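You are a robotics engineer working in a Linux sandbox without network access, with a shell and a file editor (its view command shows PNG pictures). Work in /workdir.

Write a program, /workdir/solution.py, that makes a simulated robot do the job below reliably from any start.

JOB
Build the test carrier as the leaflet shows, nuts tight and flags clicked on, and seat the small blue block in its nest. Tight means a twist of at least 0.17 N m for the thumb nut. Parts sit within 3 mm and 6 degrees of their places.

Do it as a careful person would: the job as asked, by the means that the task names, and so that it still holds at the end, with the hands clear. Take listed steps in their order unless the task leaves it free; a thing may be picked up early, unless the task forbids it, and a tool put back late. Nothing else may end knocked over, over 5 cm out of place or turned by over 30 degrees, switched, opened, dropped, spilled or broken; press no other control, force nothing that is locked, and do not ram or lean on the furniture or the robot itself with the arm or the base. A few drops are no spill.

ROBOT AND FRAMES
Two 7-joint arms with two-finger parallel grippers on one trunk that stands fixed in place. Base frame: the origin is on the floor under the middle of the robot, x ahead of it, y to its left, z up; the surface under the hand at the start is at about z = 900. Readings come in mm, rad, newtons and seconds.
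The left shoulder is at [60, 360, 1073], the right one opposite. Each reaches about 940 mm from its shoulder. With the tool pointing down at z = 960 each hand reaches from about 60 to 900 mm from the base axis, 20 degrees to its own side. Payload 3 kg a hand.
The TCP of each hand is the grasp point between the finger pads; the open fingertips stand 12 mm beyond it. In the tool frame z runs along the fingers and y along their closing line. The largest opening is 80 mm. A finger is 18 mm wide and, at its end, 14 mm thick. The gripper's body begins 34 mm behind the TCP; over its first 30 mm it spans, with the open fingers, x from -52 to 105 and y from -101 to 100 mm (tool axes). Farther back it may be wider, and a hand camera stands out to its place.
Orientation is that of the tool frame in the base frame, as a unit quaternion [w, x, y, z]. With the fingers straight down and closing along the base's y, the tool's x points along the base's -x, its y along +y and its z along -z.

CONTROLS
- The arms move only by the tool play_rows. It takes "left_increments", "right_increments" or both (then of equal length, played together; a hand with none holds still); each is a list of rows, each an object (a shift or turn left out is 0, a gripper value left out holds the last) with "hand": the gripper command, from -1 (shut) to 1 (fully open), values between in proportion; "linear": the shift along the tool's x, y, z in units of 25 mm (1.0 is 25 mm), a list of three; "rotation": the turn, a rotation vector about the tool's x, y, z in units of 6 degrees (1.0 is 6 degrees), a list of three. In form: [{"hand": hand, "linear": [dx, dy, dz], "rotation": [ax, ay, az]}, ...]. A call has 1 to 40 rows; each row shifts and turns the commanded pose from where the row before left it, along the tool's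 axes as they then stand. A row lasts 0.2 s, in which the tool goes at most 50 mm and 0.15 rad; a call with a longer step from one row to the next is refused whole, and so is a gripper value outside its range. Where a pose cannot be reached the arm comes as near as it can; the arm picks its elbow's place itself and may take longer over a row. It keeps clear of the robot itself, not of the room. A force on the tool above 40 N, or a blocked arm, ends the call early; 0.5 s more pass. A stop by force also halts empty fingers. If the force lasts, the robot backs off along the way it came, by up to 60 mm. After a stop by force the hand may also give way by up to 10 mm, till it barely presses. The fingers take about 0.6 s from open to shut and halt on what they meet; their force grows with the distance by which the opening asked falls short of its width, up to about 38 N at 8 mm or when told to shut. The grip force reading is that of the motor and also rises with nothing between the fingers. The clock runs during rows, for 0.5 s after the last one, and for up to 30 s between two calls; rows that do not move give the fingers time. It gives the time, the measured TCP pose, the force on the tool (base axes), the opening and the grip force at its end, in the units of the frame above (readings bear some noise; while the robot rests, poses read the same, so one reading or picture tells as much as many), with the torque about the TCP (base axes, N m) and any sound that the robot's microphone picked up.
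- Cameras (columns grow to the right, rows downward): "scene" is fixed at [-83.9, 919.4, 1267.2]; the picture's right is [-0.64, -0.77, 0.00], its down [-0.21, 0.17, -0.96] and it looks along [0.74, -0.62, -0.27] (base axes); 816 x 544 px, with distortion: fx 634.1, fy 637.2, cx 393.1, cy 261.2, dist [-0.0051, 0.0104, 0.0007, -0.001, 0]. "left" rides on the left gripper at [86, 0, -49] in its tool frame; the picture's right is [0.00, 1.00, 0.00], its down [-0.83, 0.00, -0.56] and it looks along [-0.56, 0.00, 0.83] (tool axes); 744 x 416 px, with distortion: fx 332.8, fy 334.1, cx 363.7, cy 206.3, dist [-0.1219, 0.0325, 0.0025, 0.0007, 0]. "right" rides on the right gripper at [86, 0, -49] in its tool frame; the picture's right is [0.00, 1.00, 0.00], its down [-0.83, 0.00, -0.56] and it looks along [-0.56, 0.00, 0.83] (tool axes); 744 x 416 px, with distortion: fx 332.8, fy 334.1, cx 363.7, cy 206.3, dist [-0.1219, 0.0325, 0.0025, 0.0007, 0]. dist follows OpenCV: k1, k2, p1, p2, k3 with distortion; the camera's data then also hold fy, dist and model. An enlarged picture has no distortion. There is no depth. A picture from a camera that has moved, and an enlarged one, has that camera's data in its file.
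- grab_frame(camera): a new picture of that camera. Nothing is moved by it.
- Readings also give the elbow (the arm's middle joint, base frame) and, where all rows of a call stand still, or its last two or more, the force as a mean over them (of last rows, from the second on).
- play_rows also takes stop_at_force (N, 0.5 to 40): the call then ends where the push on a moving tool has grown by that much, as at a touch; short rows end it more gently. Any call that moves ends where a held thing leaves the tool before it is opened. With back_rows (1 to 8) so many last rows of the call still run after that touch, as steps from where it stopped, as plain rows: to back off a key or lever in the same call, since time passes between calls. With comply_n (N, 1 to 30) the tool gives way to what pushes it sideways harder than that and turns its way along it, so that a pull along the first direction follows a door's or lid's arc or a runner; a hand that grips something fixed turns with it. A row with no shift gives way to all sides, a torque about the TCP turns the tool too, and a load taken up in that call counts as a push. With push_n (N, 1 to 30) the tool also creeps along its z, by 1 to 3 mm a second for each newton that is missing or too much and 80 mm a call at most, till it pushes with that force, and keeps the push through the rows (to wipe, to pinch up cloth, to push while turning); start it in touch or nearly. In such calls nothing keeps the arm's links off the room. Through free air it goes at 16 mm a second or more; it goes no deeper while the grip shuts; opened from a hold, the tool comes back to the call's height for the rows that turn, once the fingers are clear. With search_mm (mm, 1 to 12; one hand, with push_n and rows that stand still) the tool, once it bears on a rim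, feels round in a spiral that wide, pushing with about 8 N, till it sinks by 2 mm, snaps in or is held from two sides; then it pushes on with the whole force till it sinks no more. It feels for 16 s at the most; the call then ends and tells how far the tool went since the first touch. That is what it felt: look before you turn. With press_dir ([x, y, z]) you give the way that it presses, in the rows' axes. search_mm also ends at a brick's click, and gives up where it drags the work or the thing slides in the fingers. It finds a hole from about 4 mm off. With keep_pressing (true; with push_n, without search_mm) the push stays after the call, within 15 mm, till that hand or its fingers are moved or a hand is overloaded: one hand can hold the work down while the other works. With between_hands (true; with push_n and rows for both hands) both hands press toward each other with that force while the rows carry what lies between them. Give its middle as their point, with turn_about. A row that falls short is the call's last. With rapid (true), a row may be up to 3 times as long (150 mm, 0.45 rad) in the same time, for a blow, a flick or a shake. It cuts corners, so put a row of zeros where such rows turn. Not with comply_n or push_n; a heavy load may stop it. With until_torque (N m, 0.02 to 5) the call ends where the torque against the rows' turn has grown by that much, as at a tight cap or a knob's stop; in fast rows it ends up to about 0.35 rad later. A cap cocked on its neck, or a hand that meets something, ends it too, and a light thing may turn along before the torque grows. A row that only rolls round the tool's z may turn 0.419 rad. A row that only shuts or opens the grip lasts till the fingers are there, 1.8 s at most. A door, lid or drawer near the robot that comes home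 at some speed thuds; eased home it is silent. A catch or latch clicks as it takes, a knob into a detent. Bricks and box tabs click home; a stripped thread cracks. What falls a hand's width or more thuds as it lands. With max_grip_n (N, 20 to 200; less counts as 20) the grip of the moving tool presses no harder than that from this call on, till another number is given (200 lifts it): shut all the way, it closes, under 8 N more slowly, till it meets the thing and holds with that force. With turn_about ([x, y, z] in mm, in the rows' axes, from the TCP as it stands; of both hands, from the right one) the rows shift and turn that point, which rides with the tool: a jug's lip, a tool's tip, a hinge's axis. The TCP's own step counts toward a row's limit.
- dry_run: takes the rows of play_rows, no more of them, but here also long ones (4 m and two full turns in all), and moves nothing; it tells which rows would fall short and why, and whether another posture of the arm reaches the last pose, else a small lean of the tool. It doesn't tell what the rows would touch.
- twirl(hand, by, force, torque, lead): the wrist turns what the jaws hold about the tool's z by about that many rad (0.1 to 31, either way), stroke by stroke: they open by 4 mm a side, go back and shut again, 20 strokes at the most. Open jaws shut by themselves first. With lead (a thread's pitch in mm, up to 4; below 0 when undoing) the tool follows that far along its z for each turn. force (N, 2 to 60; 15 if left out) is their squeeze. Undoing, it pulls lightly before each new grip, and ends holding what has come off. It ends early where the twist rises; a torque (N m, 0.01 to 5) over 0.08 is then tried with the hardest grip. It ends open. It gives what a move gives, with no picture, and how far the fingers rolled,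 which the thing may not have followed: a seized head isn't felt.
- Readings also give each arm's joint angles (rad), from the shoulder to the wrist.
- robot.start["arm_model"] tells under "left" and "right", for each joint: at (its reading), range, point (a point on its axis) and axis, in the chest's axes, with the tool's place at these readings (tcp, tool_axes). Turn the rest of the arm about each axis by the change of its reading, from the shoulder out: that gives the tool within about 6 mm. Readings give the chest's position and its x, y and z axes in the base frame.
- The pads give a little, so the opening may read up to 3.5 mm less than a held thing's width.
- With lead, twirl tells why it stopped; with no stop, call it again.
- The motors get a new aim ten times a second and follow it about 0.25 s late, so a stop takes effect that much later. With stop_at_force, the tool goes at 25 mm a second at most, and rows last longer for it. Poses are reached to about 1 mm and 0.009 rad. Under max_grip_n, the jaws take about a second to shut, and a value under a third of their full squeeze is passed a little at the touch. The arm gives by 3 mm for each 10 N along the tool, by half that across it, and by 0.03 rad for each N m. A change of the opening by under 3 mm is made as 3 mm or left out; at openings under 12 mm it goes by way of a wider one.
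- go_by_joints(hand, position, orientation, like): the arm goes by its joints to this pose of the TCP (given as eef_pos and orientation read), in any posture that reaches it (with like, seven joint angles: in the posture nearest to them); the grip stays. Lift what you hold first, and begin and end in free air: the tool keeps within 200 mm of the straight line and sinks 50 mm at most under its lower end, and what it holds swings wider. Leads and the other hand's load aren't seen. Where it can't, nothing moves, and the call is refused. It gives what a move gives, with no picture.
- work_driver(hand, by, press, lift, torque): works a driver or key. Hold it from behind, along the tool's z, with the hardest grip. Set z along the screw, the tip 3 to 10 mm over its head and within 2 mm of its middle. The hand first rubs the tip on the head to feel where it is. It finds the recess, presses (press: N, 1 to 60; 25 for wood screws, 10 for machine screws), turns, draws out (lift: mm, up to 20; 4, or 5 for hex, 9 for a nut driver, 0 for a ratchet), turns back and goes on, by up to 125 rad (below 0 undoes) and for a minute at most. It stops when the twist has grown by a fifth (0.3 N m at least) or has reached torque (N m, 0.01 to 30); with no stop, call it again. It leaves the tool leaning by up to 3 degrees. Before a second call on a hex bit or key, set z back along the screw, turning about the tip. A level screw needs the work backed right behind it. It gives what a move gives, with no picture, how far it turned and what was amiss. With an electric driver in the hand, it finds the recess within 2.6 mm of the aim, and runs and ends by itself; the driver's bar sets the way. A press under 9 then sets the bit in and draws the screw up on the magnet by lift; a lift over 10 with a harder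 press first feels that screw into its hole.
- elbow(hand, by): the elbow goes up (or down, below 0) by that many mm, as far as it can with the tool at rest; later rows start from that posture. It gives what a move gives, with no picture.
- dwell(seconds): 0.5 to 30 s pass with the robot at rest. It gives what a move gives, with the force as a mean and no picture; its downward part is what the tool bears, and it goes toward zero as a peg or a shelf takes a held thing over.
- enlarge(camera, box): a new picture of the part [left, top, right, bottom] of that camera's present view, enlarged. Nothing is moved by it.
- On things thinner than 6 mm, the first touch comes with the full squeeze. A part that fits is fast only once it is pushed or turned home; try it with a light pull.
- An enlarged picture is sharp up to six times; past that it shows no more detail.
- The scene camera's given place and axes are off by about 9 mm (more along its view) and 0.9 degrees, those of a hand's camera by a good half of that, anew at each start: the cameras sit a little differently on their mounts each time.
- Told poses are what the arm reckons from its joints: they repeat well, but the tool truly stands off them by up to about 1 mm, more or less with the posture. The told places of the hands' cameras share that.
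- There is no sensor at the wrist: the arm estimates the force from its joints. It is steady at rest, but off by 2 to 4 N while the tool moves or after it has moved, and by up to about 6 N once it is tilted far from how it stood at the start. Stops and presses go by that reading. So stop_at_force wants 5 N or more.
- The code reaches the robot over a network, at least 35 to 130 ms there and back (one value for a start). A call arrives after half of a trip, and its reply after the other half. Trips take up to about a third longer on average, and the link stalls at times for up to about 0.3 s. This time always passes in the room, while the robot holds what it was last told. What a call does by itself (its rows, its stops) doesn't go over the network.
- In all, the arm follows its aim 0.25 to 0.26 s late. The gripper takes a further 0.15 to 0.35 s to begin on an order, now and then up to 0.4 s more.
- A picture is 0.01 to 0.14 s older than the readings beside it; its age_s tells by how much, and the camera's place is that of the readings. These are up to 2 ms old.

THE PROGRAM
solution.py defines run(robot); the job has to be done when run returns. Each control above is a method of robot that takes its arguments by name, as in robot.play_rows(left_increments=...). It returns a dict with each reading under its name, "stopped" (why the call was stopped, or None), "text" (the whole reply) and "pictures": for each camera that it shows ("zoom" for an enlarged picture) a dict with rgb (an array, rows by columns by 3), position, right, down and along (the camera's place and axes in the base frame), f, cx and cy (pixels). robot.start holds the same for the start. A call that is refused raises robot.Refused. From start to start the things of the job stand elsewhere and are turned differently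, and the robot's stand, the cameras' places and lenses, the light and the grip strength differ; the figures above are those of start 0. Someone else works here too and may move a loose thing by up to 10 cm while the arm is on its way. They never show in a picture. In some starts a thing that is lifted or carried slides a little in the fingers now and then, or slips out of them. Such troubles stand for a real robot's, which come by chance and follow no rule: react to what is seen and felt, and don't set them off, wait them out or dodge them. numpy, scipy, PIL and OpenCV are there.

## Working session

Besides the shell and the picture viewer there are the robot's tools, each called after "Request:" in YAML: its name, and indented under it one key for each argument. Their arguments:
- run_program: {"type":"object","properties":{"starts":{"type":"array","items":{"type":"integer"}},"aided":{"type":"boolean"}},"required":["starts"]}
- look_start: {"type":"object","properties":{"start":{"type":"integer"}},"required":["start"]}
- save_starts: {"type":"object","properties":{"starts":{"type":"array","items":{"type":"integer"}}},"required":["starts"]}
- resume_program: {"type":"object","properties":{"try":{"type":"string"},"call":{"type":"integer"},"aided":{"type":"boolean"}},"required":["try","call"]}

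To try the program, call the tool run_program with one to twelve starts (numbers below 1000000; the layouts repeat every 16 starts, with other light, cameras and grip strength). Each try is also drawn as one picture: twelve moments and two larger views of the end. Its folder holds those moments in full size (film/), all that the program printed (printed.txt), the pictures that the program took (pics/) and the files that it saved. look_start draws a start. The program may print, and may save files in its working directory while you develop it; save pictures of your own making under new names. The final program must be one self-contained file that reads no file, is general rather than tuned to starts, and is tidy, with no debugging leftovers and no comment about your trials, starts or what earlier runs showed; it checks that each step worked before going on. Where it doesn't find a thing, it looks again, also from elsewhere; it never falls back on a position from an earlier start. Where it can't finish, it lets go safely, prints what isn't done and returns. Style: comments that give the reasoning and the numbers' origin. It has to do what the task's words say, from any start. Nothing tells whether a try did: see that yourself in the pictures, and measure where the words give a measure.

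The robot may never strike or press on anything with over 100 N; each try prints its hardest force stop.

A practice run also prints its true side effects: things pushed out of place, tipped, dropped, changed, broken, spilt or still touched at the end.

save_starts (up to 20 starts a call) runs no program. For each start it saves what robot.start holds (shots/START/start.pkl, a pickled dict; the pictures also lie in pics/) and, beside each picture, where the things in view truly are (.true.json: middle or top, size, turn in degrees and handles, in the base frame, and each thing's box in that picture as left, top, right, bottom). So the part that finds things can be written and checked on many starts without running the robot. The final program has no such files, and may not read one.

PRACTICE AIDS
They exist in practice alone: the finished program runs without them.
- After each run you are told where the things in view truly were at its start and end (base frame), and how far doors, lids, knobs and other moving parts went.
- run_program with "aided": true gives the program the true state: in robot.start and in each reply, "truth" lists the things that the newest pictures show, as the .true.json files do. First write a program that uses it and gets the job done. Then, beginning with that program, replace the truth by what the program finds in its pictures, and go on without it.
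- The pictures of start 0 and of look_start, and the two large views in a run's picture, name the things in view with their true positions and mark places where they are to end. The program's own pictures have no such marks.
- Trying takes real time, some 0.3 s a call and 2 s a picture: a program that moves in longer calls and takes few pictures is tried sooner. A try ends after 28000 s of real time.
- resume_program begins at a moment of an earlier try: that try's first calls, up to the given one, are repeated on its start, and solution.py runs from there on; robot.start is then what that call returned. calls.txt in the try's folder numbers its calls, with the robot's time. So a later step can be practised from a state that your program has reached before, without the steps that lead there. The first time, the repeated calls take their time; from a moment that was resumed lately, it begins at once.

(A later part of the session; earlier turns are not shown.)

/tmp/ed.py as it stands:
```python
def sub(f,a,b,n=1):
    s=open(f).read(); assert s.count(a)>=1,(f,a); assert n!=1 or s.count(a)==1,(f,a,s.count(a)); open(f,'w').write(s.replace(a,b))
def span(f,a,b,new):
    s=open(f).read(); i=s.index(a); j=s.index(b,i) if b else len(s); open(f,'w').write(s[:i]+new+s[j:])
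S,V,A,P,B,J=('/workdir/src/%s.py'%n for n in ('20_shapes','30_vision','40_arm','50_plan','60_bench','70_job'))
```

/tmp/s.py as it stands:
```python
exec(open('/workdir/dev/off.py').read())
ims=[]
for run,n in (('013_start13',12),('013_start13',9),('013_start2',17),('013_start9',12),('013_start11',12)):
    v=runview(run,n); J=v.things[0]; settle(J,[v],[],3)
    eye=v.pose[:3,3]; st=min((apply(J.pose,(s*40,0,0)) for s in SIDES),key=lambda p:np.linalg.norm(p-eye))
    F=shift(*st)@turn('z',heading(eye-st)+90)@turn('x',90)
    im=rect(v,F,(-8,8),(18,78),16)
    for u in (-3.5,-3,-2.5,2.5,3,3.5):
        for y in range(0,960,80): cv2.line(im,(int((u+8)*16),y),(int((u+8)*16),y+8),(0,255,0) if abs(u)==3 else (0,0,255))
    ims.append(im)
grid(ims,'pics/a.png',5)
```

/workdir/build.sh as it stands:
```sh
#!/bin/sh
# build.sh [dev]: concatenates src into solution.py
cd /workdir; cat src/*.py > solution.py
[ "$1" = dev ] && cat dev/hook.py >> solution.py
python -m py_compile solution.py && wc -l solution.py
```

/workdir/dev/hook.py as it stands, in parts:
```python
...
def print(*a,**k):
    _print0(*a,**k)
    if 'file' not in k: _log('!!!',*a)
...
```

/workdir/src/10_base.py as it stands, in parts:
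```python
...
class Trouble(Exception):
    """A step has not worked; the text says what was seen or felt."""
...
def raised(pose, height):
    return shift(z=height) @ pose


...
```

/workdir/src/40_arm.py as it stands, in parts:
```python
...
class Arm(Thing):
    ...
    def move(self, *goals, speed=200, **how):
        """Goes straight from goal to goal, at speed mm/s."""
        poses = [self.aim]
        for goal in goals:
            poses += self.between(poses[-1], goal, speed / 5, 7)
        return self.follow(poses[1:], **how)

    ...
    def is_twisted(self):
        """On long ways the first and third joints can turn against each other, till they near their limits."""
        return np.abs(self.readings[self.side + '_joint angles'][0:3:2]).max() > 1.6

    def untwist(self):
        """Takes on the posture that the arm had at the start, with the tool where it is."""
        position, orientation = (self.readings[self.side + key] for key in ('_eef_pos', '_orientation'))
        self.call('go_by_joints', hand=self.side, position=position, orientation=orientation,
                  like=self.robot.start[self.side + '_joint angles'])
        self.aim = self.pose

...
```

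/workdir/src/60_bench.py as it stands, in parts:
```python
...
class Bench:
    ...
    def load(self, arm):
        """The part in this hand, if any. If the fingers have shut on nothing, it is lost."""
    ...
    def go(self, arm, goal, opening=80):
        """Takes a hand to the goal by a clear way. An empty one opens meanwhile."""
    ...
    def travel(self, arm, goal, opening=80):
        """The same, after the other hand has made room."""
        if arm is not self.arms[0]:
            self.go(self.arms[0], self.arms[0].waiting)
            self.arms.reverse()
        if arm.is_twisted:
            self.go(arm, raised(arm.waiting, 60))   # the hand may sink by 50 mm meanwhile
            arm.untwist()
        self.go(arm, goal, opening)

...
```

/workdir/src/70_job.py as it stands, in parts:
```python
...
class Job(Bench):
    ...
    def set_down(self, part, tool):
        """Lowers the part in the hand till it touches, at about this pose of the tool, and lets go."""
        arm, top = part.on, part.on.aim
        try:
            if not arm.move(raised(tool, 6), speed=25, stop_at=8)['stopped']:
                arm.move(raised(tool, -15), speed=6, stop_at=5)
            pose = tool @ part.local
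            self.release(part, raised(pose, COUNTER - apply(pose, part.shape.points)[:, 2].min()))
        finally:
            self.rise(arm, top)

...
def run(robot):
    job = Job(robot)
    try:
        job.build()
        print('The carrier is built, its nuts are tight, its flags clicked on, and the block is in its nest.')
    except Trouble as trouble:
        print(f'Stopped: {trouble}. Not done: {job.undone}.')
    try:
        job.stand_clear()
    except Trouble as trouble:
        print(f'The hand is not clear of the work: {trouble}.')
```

```bash
cd /workdir; cat > /tmp/sd.py <<'E'
import glob,re
n=0;bad=0
for f in sorted(glob.glob('runs/0[234]*/log.txt')):
    L=open(f).read().split('\n')
    for i,l in enumerate(L):
        if l.startswith('> set_aside'):
            seg=[]
            for m in L[i+1:i+12]:
                if m.startswith('>') or m.startswith('!!!'): break
                seg.append(m)
            st=[m for m in seg if 'stop8' in m or 'stop5' in m]
            if st:
                n+=1
                if not any('stopped' in m for m in st): bad+=1; print(f,l); print('\n'.join(s[:170] for s in seg))
print(n,bad)
E
python /tmp/sd.py
```

```text
runs/021_start47/log.txt > set_aside spacer [315 real, 25 cpu]
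  #87 t188 r play_ n8 [ 806.5 -272.6 1022.6  -31.   -26.1    9.2] F [-0.7, 1.5, 1.8] w 16.4 (3s) 
  #88 t192 r play_ n19 stop8 [ 805.8 -272.4  927.3  -31.   -26.1    9.2] F [1.0, 2.9, 2.2] w 16.4 (7s) 
  #89 t194 r play_ n7 stop5 [ 806.  -272.7  922.5  -30.9  -26.1    9.1] F [-0.4, 2.7, 3.9] w 16.4 (2s) 
  #90 t195 r play_ n1 hand27 [ 806.  -272.5  920.3  -31.   -26.2    9.2] F [1.2, 2.3, 1.9] w 27.4 (1s) 
  #91 t198 r play_ n9 [ 805.7 -272.9 1022.   -31.   -26.2    9.2] F [1.5, 1.9, 1.0] w 27.4 (2s) 
runs/022_start34/log.txt > set_aside washer [165 real, 27 cpu]
  #62 t134 l play_ n8 [ 660.9    1.1 1016.5   -5.1   -0.9    0. ] F [0.3, 0.2, -0.9] w 16.8 (22s) 
  #63 t138 l play_ n19 stop8 [661.2   1.3 923.3  -5.1  -0.9   0. ] F [0.0, 0.5, 0.6] w 16.8 (6s) 
  #64 t141 l play_ n8 stop5 [661.3   1.1 913.8  -5.1  -0.9   0. ] F [-1.0, 0.7, 1.4] w 16.8 (2s) 
  #65 t142 l play_ n1 hand27 [661.3   1.1 913.7  -5.1  -0.9   0. ] F [-1.0, 0.8, 1.4] w 26.8 (1s) 
  #66 t144 l play_ n9 [ 660.4    1.7 1017.2   -5.1   -0.9    0. ] F [-0.7, 1.1, 0.0] w 26.8 (3s) 
runs/022_start34/log.txt > set_aside bracket [910 real, 125 cpu]
  #306 t679 r play_ n19 [ 821.7    0.2 1018.2  107.9   25.1    0.3] F [1.1, -0.1, -0.5] w 27.8 (7s) 
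  #307 t684 r play_ n19 stop8 [821.5   0.1 923.8 107.9  24.9   0.4] F [0.5, -0.5, 0.0] w 27.8 (7s) 
  #308 t686 r play_ n8 stop5 [821.5  -0.3 914.9 107.9  25.    0.2] F [-0.1, -0.7, 2.1] w 27.8 (3s) 
  #309 t687 r play_ n1 hand37 [821.5  -0.2 914.9 107.8  25.    0.1] F [0.9, -0.9, 3.0] w 36.8 (2s) 
  #310 t690 r play_ n9 [ 821.2    0.8 1017.5  107.7   25.     0.2] F [1.1, -1.6, -1.6] w 36.8 (2s) 
runs/023_start67/log.txt > set_aside flag [942 real, 216 cpu]
  #152 t498 r play_ n13 [ 453.7 -213.8 1018.5 -114.8   49.7    0.7] F [0.1, 0.8, -0.5] w 14.5 J [-0.6, -0.0, 0.6] sw 16 (8s) 
  #153 t502 r play_ n19 stop8 [ 453.8 -213.5  923.7 -115.    49.5    0.6] F [1.1, 0.2, 1.5] w 14.5 J [-0.5, 0.2, 0.6] sw 22 (6s) 
  #154 t505 r play_ n8 stop5 [ 453.6 -213.4  914.6 -115.    49.6    0.6] F [-1.2, 3.6, 2.9] w 14.5 J [-0.5, 0.2, 0.6] sw 25 (3s) 
  #155 t506 r play_ n1 hand24 [ 454.6 -213.2  914.6 -114.9   49.6    0.6] F [1.3, 4.1, 3.4] w 24.0 J [-0.5, 0.2, 0.6] sw 26 (2s) 
  #156 t508 r play_ n9 [ 453.  -213.7 1017.5 -115.1   49.6    0.5] F [-1.5, 1.1, 0.0] w 24.5 J [-0.5, -0.0, 0.6] sw 15 (2s) 
runs/023_start67/log.txt > set_aside block [1150 real, 262 cpu]
  #206 t649 r play_ n7 [ 779.7 -269.9 1043.5  -30.3    0.3    0.1] F [1.1, 0.7, -3.1] w 44.8 J [-0.2, 0.6, 0.4] sw 42 (17s) 
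  #207 t653 r play_ n19 stop8 [ 778.3 -269.1  950.6  -30.4    0.4   -0. ] F [0.0, -1.3, -0.2] w 44.8 J [-0.2, 0.7, 0.4] sw 53 (6s) 
  #208 t655 r play_ n8 stop5 [ 778.9 -269.3  944.4  -30.4    0.2    0. ] F [-0.9, -1.0, 4.0] w 44.8 J [-0.2, 0.7, 0.4] sw 53 (3s) 
  #209 t657 r play_ n1 hand54 [ 778.9 -269.3  944.4  -30.4    0.2   -0.1] F [1.0, -0.5, -0.8] w 53.8 J [-0.2, 0.7, 0.4] sw 53 (2s) 
  #210 t659 r play_ n9 [ 778.7 -269.8 1045.1  -30.4    0.2   -0.1] F [0.0, -0.2, -0.4] w 53.8 J [-0.2, 0.6, 0.5] sw 44 (2s) 
runs/023_start67/log.txt > set_aside bracket [1398 real, 325 cpu]
  #273 t820 r play_ n15 [ 520.5 -338.  1015.2   13.2    0.1    0.2] F [-0.3, -1.0, -3.1] w 27.5 J [-0.1, -0.2, 0.1] sw 6 (5s) 
  #274 t825 r play_ n19 stop8 [ 520.2 -337.6  921.8   13.2    0.2    0.3] F [-0.5, -0.3, -1.8] w 27.5 J [-0.1, -0.0, 0.1] sw 0 (5s) 
  #275 t827 r play_ n8 stop5 [ 519.5 -337.3  912.6   13.1    0.1    0.2] F [1.0, 0.5, 0.2] w 27.5 J [-0.1, 0.0, 0.1] sw 1 (2s) 
  #276 t828 r play_ n1 hand37 [ 519.7 -337.3  912.6   13.2    0.1    0.2] F [0.7, 0.6, 0.6] w 37.5 J [-0.1, 0.0, 0.1] sw 0 (1s) 
  #277 t830 r play_ n9 [ 518.9 -337.5 1016.1   13.2    0.1    0.2] F [-0.1, 0.0, -1.3] w 37.5 J [-0.1, -0.2, 0.1] sw 6 (1s) 
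runs/023_start67/log.txt > set_aside washer [1569 real, 347 cpu]
  #339 t980 r play_ n5 [ 450.2 -119.1 1015.9   23.3   10.6    0.7] F [-0.9, 0.7, -1.4] w 16.5 J [0.2, -0.2, 0.4] sw 20 (35s) 
  #340 t984 r play_ n19 stop8 [ 451.3 -119.5  922.1   23.4   10.6    0.7] F [-0.1, -0.7, 0.1] w 16.5 J [0.2, 0.0, 0.4] sw 7 (6s) 
  #341 t986 r play_ n8 stop5 [ 450.8 -120.   913.6   23.5   10.5    0.4] F [0.1, -0.7, 2.3] w 16.5 J [0.2, 0.0, 0.4] sw 9 (2s) 
  #342 t988 r play_ n1 hand27 [ 450.6 -120.1  913.7   23.3   10.6    0.4] F [1.3, -0.1, -1.5] w 26.5 J [0.2, 0.0, 0.4] sw 9 (1s) 
  #343 t990 r play_ n9 [ 450.6 -119.6 1015.1   23.4   10.9    0.9] F [1.4, -0.7, -1.1] w 26.5 J [0.2, -0.2, 0.4] sw 19 (1s) 
  #344 t994 r play_ n19 hand80 [ 340.1 -521.3 1249.1  -14.7   -0.2    0.2] F [1.5, 0.7, -0.8] w 80.0 J [-0.4, -0.7, -0.1] sw 24 (3s) 
END [1649 real, 377 cpu]

runs/023_start73/log.txt > set_aside spacer [923 real, 162 cpu]
  #180 t480 r play_ n13 [ 450.3 -193.1 1021.5   26.7  -24.    -0.4] F [-0.7, 2.0, -0.1] w 16.0 J [0.5, -0.3, -0.2] sw 28 (13s) 
  #181 t485 r play_ n19 stop8 [ 450.7 -192.9  928.2   26.6  -24.    -0.4] F [-0.9, 0.9, 1.2] w 16.0 J [0.6, -0.1, -0.3] sw 8 (11s) 
  #182 t487 r play_ n8 stop5 [ 450.7 -192.9  919.1   26.7  -23.9   -0.3] F [-0.6, 0.9, 1.5] w 16.0 J [0.6, -0.1, -0.3] sw 6 (4s) 
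  #183 t488 r play_ n1 hand27 [ 450.7 -192.9  919.1   26.7  -23.9   -0.3] F [-0.6, 0.9, 1.5] w 26.9 J [0.6, -0.1, -0.3] sw 6 (2s) 
  #184 t490 r play_ n9 [ 450.1 -193.  1021.9   26.7  -23.9   -0.3] F [-0.8, 1.1, -0.7] w 26.9 J [0.5, -0.4, -0.3] sw 33 (2s) 
runs/023_start73/log.txt > set_aside spacer [1006 real, 170 cpu]
  #201 t529 r play_ n12 [ 451.3 -196.  1023.    27.4  -23.9    0.1] F [0.3, 2.6, -0.5] w 16.0 J [0.5, -0.3, -0.2] sw 26 (14s) 
  #202 t533 r play_ n19 stop8 [ 451.5 -195.2  929.5   27.3  -23.9    0.1] F [-1.1, 1.3, 1.7] w 16.0 J [0.5, -0.1, -0.2] sw 7 (9s) 
  #203 t535 r play_ n8 stop5 [ 451.4 -195.2  919.7   27.3  -23.9    0.1] F [-1.3, 0.9, 1.4] w 16.0 J [0.6, -0.1, -0.2] sw 5 (4s) 
  #204 t536 r play_ n1 hand27 [ 451.5 -195.2  919.7   27.3  -23.9    0.1] F [-1.2, 0.9, 1.5] w 26.9 J [0.6, -0.1, -0.2] sw 5 (2s) 
  #205 t539 r play_ n9 [ 451.3 -196.  1023.4   27.4  -23.9    0.1] F [0.0, 2.0, -1.5] w 26.9 J [0.5, -0.3, -0.2] sw 25 (2s) 
runs/023_start73/log.txt > set_aside spacer [1086 real, 179 cpu]
  #222 t577 r play_ n14 [ 452.  -197.2 1020.4   27.5  -31.9    0.1] F [-0.6, 1.5, -0.9] w 16.0 J [0.5, -0.3, -0.2] sw 30 (10s) 
  #223 t581 r play_ n19 stop8 [ 451.8 -196.7  926.1   27.6  -31.9    0. ] F [-0.8, 2.0, 0.6] w 16.0 J [0.5, -0.1, -0.3] sw 10 (10s) 
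  #224 t583 r play_ n8 stop5 [ 451.9 -196.9  917.4   27.6  -31.9    0. ] F [0.1, 1.9, 2.1] w 16.0 J [0.5, -0.1, -0.3] sw 9 (5s) 
  #225 t584 r play_ n1 hand27 [ 451.8 -196.9  917.4   27.6  -31.9    0. ] F [0.0, 1.9, 2.2] w 26.9 J [0.5, -0.1, -0.3] sw 9 (2s) 
  #226 t587 r play_ n9 [ 451.6 -196.9 1019.8   27.6  -31.9    0. ] F [-1.2, 1.3, -1.5] w 26.9 J [0.5, -0.3, -0.2] sw 29 (2s) 
runs/023_start73/log.txt > set_aside spacer [1165 real, 186 cpu]
  #243 t626 r play_ n13 [ 451.6 -194.9 1020.5   27.3  -32.    -0.2] F [0.0, 1.7, -0.6] w 16.0 J [0.5, -0.3, -0.2] sw 27 (12s) 
  #244 t630 r play_ n19 stop8 [ 452.2 -194.9  926.7   27.4  -31.9   -0.3] F [-0.9, 0.9, 1.2] w 16.0 J [0.5, -0.1, -0.2] sw 10 (11s) 
  #245 t632 r play_ n8 stop5 [ 452.2 -194.9  917.    27.4  -31.9   -0.3] F [-0.7, 0.8, 1.5] w 16.0 J [0.5, -0.1, -0.2] sw 10 (6s) 
  #246 t633 r play_ n1 hand27 [ 452.2 -194.9  917.    27.4  -31.9   -0.3] F [-0.7, 0.9, 1.4] w 26.9 J [0.5, -0.1, -0.2] sw 10 (1s) 
  #247 t636 r play_ n9 [ 451.5 -194.9 1020.5   27.4  -31.9   -0.3] F [-0.3, 1.7, -1.1] w 26.9 J [0.4, -0.3, -0.2] sw 26 (2s) 
runs/023_start73/log.txt > set_aside spacer [1245 real, 194 cpu]
  #264 t675 r play_ n12 [ 452.  -195.3 1023.3   27.2  -24.2   -0.2] F [-0.5, 0.8, 0.6] w 16.0 J [0.4, -0.3, -0.1] sw 17 (11s) 
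  #265 t679 r play_ n19 stop8 [ 452.5 -195.5  929.1   27.1  -24.2   -0.2] F [0.2, 1.2, 2.2] w 16.0 J [0.5, -0.1, -0.1] sw 5 (9s) 
  #266 t681 r play_ n8 stop5 [ 452.3 -195.1  919.7   27.2  -24.2   -0.2] F [-0.2, 1.7, 1.6] w 16.0 J [0.5, -0.1, -0.1] sw 6 (4s) 
  #267 t682 r play_ n1 hand27 [ 452.3 -195.1  919.7   27.2  -24.2   -0.2] F [-0.2, 1.7, 1.6] w 26.9 J [0.5, -0.1, -0.1] sw 6 (1s) 
  #268 t685 r play_ n9 [ 452.  -195.5 1022.9   27.3  -24.2   -0.2] F [-0.7, 1.6, -0.6] w 26.9 J [0.4, -0.3, -0.1] sw 17 (2s) 
runs/023_start73/log.txt > set_aside block [1338 real, 201 cpu]
  #298 t760 r play_ n5 [ 659.5 -119.7 1043.8  -68.1   -0.1    0. ] F [-0.7, 0.9, -0.9] w 44.9 J [0.3, 0.3, 0.0] sw 3 (21s) 
  #299 t765 r play_ n19 stop8 [ 660.  -119.4  951.8  -68.1   -0.2    0. ] F [-1.2, 0.1, 0.7] w 44.9 J [0.3, 0.4, 0.0] sw 4 (5s) 
  #300 t767 r play_ n8 stop5 [ 660.1 -118.8  944.7  -68.2   -0.1   -0.2] F [-0.8, -0.1, 5.3] w 44.9 J [0.3, 0.4, 0.0] sw 4 (3s) 
  #301 t768 r play_ n1 hand54 [ 660.  -118.9  944.8  -68.1   -0.1    0. ] F [0.0, 0.2, 1.6] w 54.6 J [0.3, 0.4, 0.0] sw 4 (2s) 
  #302 t771 r play_ n9 [ 659.6 -119.2 1045.8  -68.1   -0.1    0. ] F [0.8, 0.3, -1.5] w 54.6 J [0.3, 0.3, 0.0] sw 3 (2s) 
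runs/023_start73/log.txt > set_aside washer [1460 real, 231 cpu]
  #333 t858 r play_ n8 [ 479.6 -120.1 1014.6   92.4   -0.2    0. ] F [-0.6, 1.8, 0.7] w 16.8 J [0.4, -0.1, 0.1] sw 3 (29s) 
  #334 t863 r play_ n19 stop8 [ 479.8 -119.8  921.3   92.4   -0.2    0. ] F [-0.7, 0.9, 1.2] w 16.8 J [0.4, 0.1, 0.1] sw 2 (5s) 
  #335 t865 r play_ n8 stop5 [ 479.7 -119.9  912.1   92.4   -0.2    0. ] F [-1.0, 0.9, 1.5] w 16.8 J [0.4, 0.1, 0.1] sw 2 (2s) 
  #336 t866 r play_ n1 hand27 [ 479.6 -119.9  912.2   92.4   -0.2    0. ] F [-1.0, 0.9, 1.6] w 26.5 J [0.4, 0.1, 0.1] sw 2 (2s) 
  #337 t868 r play_ n9 [ 480.  -120.2 1015.7   92.4   -0.2    0. ] F [-0.9, 1.1, -1.4] w 26.5 J [0.4, -0.1, 0.1] sw 4 (2s) 
runs/023_start73/log.txt > set_aside flag [1695 real, 293 cpu]
  #393 t991 r play_ n13 [ 508.4 -204.9 1016.6   50.2   50.4   -0. ] F [0.1, -0.7, 0.5] w 14.4 J [0.4, -0.0, 0.2] sw 16 (6s) 
  #394 t996 r play_ n19 stop8 [ 508.5 -205.9  922.9   50.3   50.3   -0.1] F [0.0, -0.1, 1.4] w 14.4 J [0.4, 0.2, 0.2] sw 27 (5s) 
  #395 t998 r play_ n8 stop5 [ 508.5 -205.7  914.5   50.3   50.4   -0. ] F [-0.7, 0.2, 4.8] w 14.4 J [0.4, 0.2, 0.2] sw 28 (2s) 
  #396 t999 r play_ n1 hand24 [ 509.3 -204.9  914.5   50.2   50.4   -0.2] F [1.6, 1.0, 6.4] w 23.8 J [0.4, 0.2, 0.2] sw 28 (1s) 
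  #397 t1001 r play_ n9 [ 509.  -205.6 1016.6   50.3   50.4   -0. ] F [0.2, -0.4, -0.7] w 24.2 J [0.4, -0.0, 0.2] sw 15 (2s) 
runs/043_start1076/log.txt > set_aside washer [1928 real, 842 cpu]
  #180 t672 l play_ n3 [ 340.2  520.2 1309.8   15.3    0.2   -0.3] F [-0.1, -1.6, -0.3] w 16.7 J [-2.4, 1.0, 2.6] sw 257 (50s) 
  #181 l go_by_joints RAISED the robot has refused a call (it found no way there; nothing moved) [ 340.2  520.2 1309.8   15.3    0.2   -0.3] w 16.7 None
  #182 t680 l play_ n40 stop8 [ 339.8  520.2 1109.    15.1    0.2   -0.2] F [-0.4, 0.0, 1.3] w 16.7 J [-2.5, 1.2, 2.3] sw 315 (15s) 
  #183 t689 l play_ n40 stop8 [338.7 520.1 909.1  15.    0.2  -0.3] F [0.0, -0.4, 0.6] w 16.7 J [-2.5, 1.1, 1.8] sw 314 (13s) 
  #184 t693 l play_ n18 stop5 [338.9 519.9 887.5  15.    0.2  -0.3] F [1.2, -1.0, 0.7] w 16.7 J [-2.6, 0.8, 1.8] sw 235 (7s) 
  #185 t694 l play_ n1 hand27 [339.  520.  887.5  15.    0.2  -0.3] F [1.3, -1.0, 0.7] w 26.8 J [-2.6, 0.8, 1.8] sw 235 (2s) heard: thud
  #186 t700 l play_ n29 [ 340.2  519.9 1306.4   15.3    0.2   -0.2] F [-0.2, -1.2, 0.0] w 26.8 J [-2.4, 1.0, 2.5] sw 264 (7s) heard: thud
  #187 t702 l play_ n4 hand80 [ 339.8  520.3 1249.9   15.1    0.     0.2] F [0.4, -0.5, 0.6] w 79.4 J [-2.4, 1.1, 2.5] sw 285 (1s) 
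END [2102 real, 920 cpu]

79 16
```

```bash
cd /workdir; cat > /tmp/tw.py <<'E'
import glob,re,numpy as np
out=[]
for f in sorted(glob.glob('runs/0[34]*/log.txt')):
    J=np.array([[float(x) for x in m.split(',')] for m in re.findall(r' J \[([^\]]*)\]',open(f).read())])
    if len(J)>50:
        d=np.abs(J[:,0]-J[:,2]); out.append((f[5:18],d.max().round(1),int((d>2).sum()),np.abs(J[:,[0,2]]).max()))
print(len(out)); print([o for o in out if o[1]>1.7])
E
python /tmp/tw.py
```

```text
51
[('031_start1030', np.float64(5.0), 2, np.float64(2.6)), ('031_start1031', np.float64(5.0), 4, np.float64(2.7)), ('031_start1032', np.float64(5.0), 2, np.float64(2.6)), ('031_start1036', np.float64(4.5), 1, np.float64(2.5)), ('032_start1046', np.float64(1.9), 0, np.float64(1.3)), ('032_start1049', np.float64(2.5), 26, np.float64(1.5)), ('032_start1053', np.float64(2.1), 1, np.float64(1.3)), ('033_start1046', np.float64(1.9), 0, np.float64(1.3)), ('036_start1042', np.float64(1.9), 0, np.float64(1.4)), ('036_start1064', np.float64(3.5), 32, np.float64(1.8)), ('036_start1067', np.float64(2.5), 4, np.float64(1.4)), ('043_start1075', np.float64(5.0), 4, np.float64(2.6)), ('043_start1076', np.float64(5.0), 34, np.float64(2.6)), ('043_start1090', np.float64(4.9), 1, np.float64(2.5))]
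```

```bash
cd /workdir; cp -r src /tmp/src_043; cat > /tmp/e1.py <<'E'
exec(open('/tmp/ed.py').read())
sub(B,'''        if arm.is_twisted:
            self.go(arm, raised(arm.waiting, 60))   # the hand may sink by 50 mm meanwhile
            arm.untwist()
''','''        if arm.is_twisted and not self.load(arm):
            self.go(arm, raised(arm.waiting, 60))   # the hand may sink by 50 mm meanwhile
            with contextlib.suppress(Trouble):      # if it can't be done, the work goes on as the arm is
                arm.untwist()
''')
sub(A,'''        return np.abs(self.readings[self.side + '_joint angles'][0:3:2]).max() > 1.6
''','''        first, _, third, *_ = self.readings[self.side + '_joint angles']
        return abs(first - third) > 2   # rad; at the limits it is over 5
''')
sub(J,'''            if not arm.move(raised(tool, 6), speed=25, stop_at=8)['stopped']:
                arm.move(raised(tool, -15), speed=6, stop_at=5)
''','''            if not (arm.move(raised(tool, 6), speed=25, stop_at=8)['stopped']
                    or arm.move(raised(tool, -40), speed=6, stop_at=5)['stopped']):
                raise Trouble(f'there is nothing under the {part.shape.name} to set it on')
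''')
sub(J,'''        print(f'The hand is not clear of the work: {trouble}.')''','''        print(f'Not done: letting go and standing clear, as {trouble}.')''')
E
python /tmp/e1.py; ./build.sh dev; awk 'length>120' src/*.py
```

```text
2199 solution.py
```

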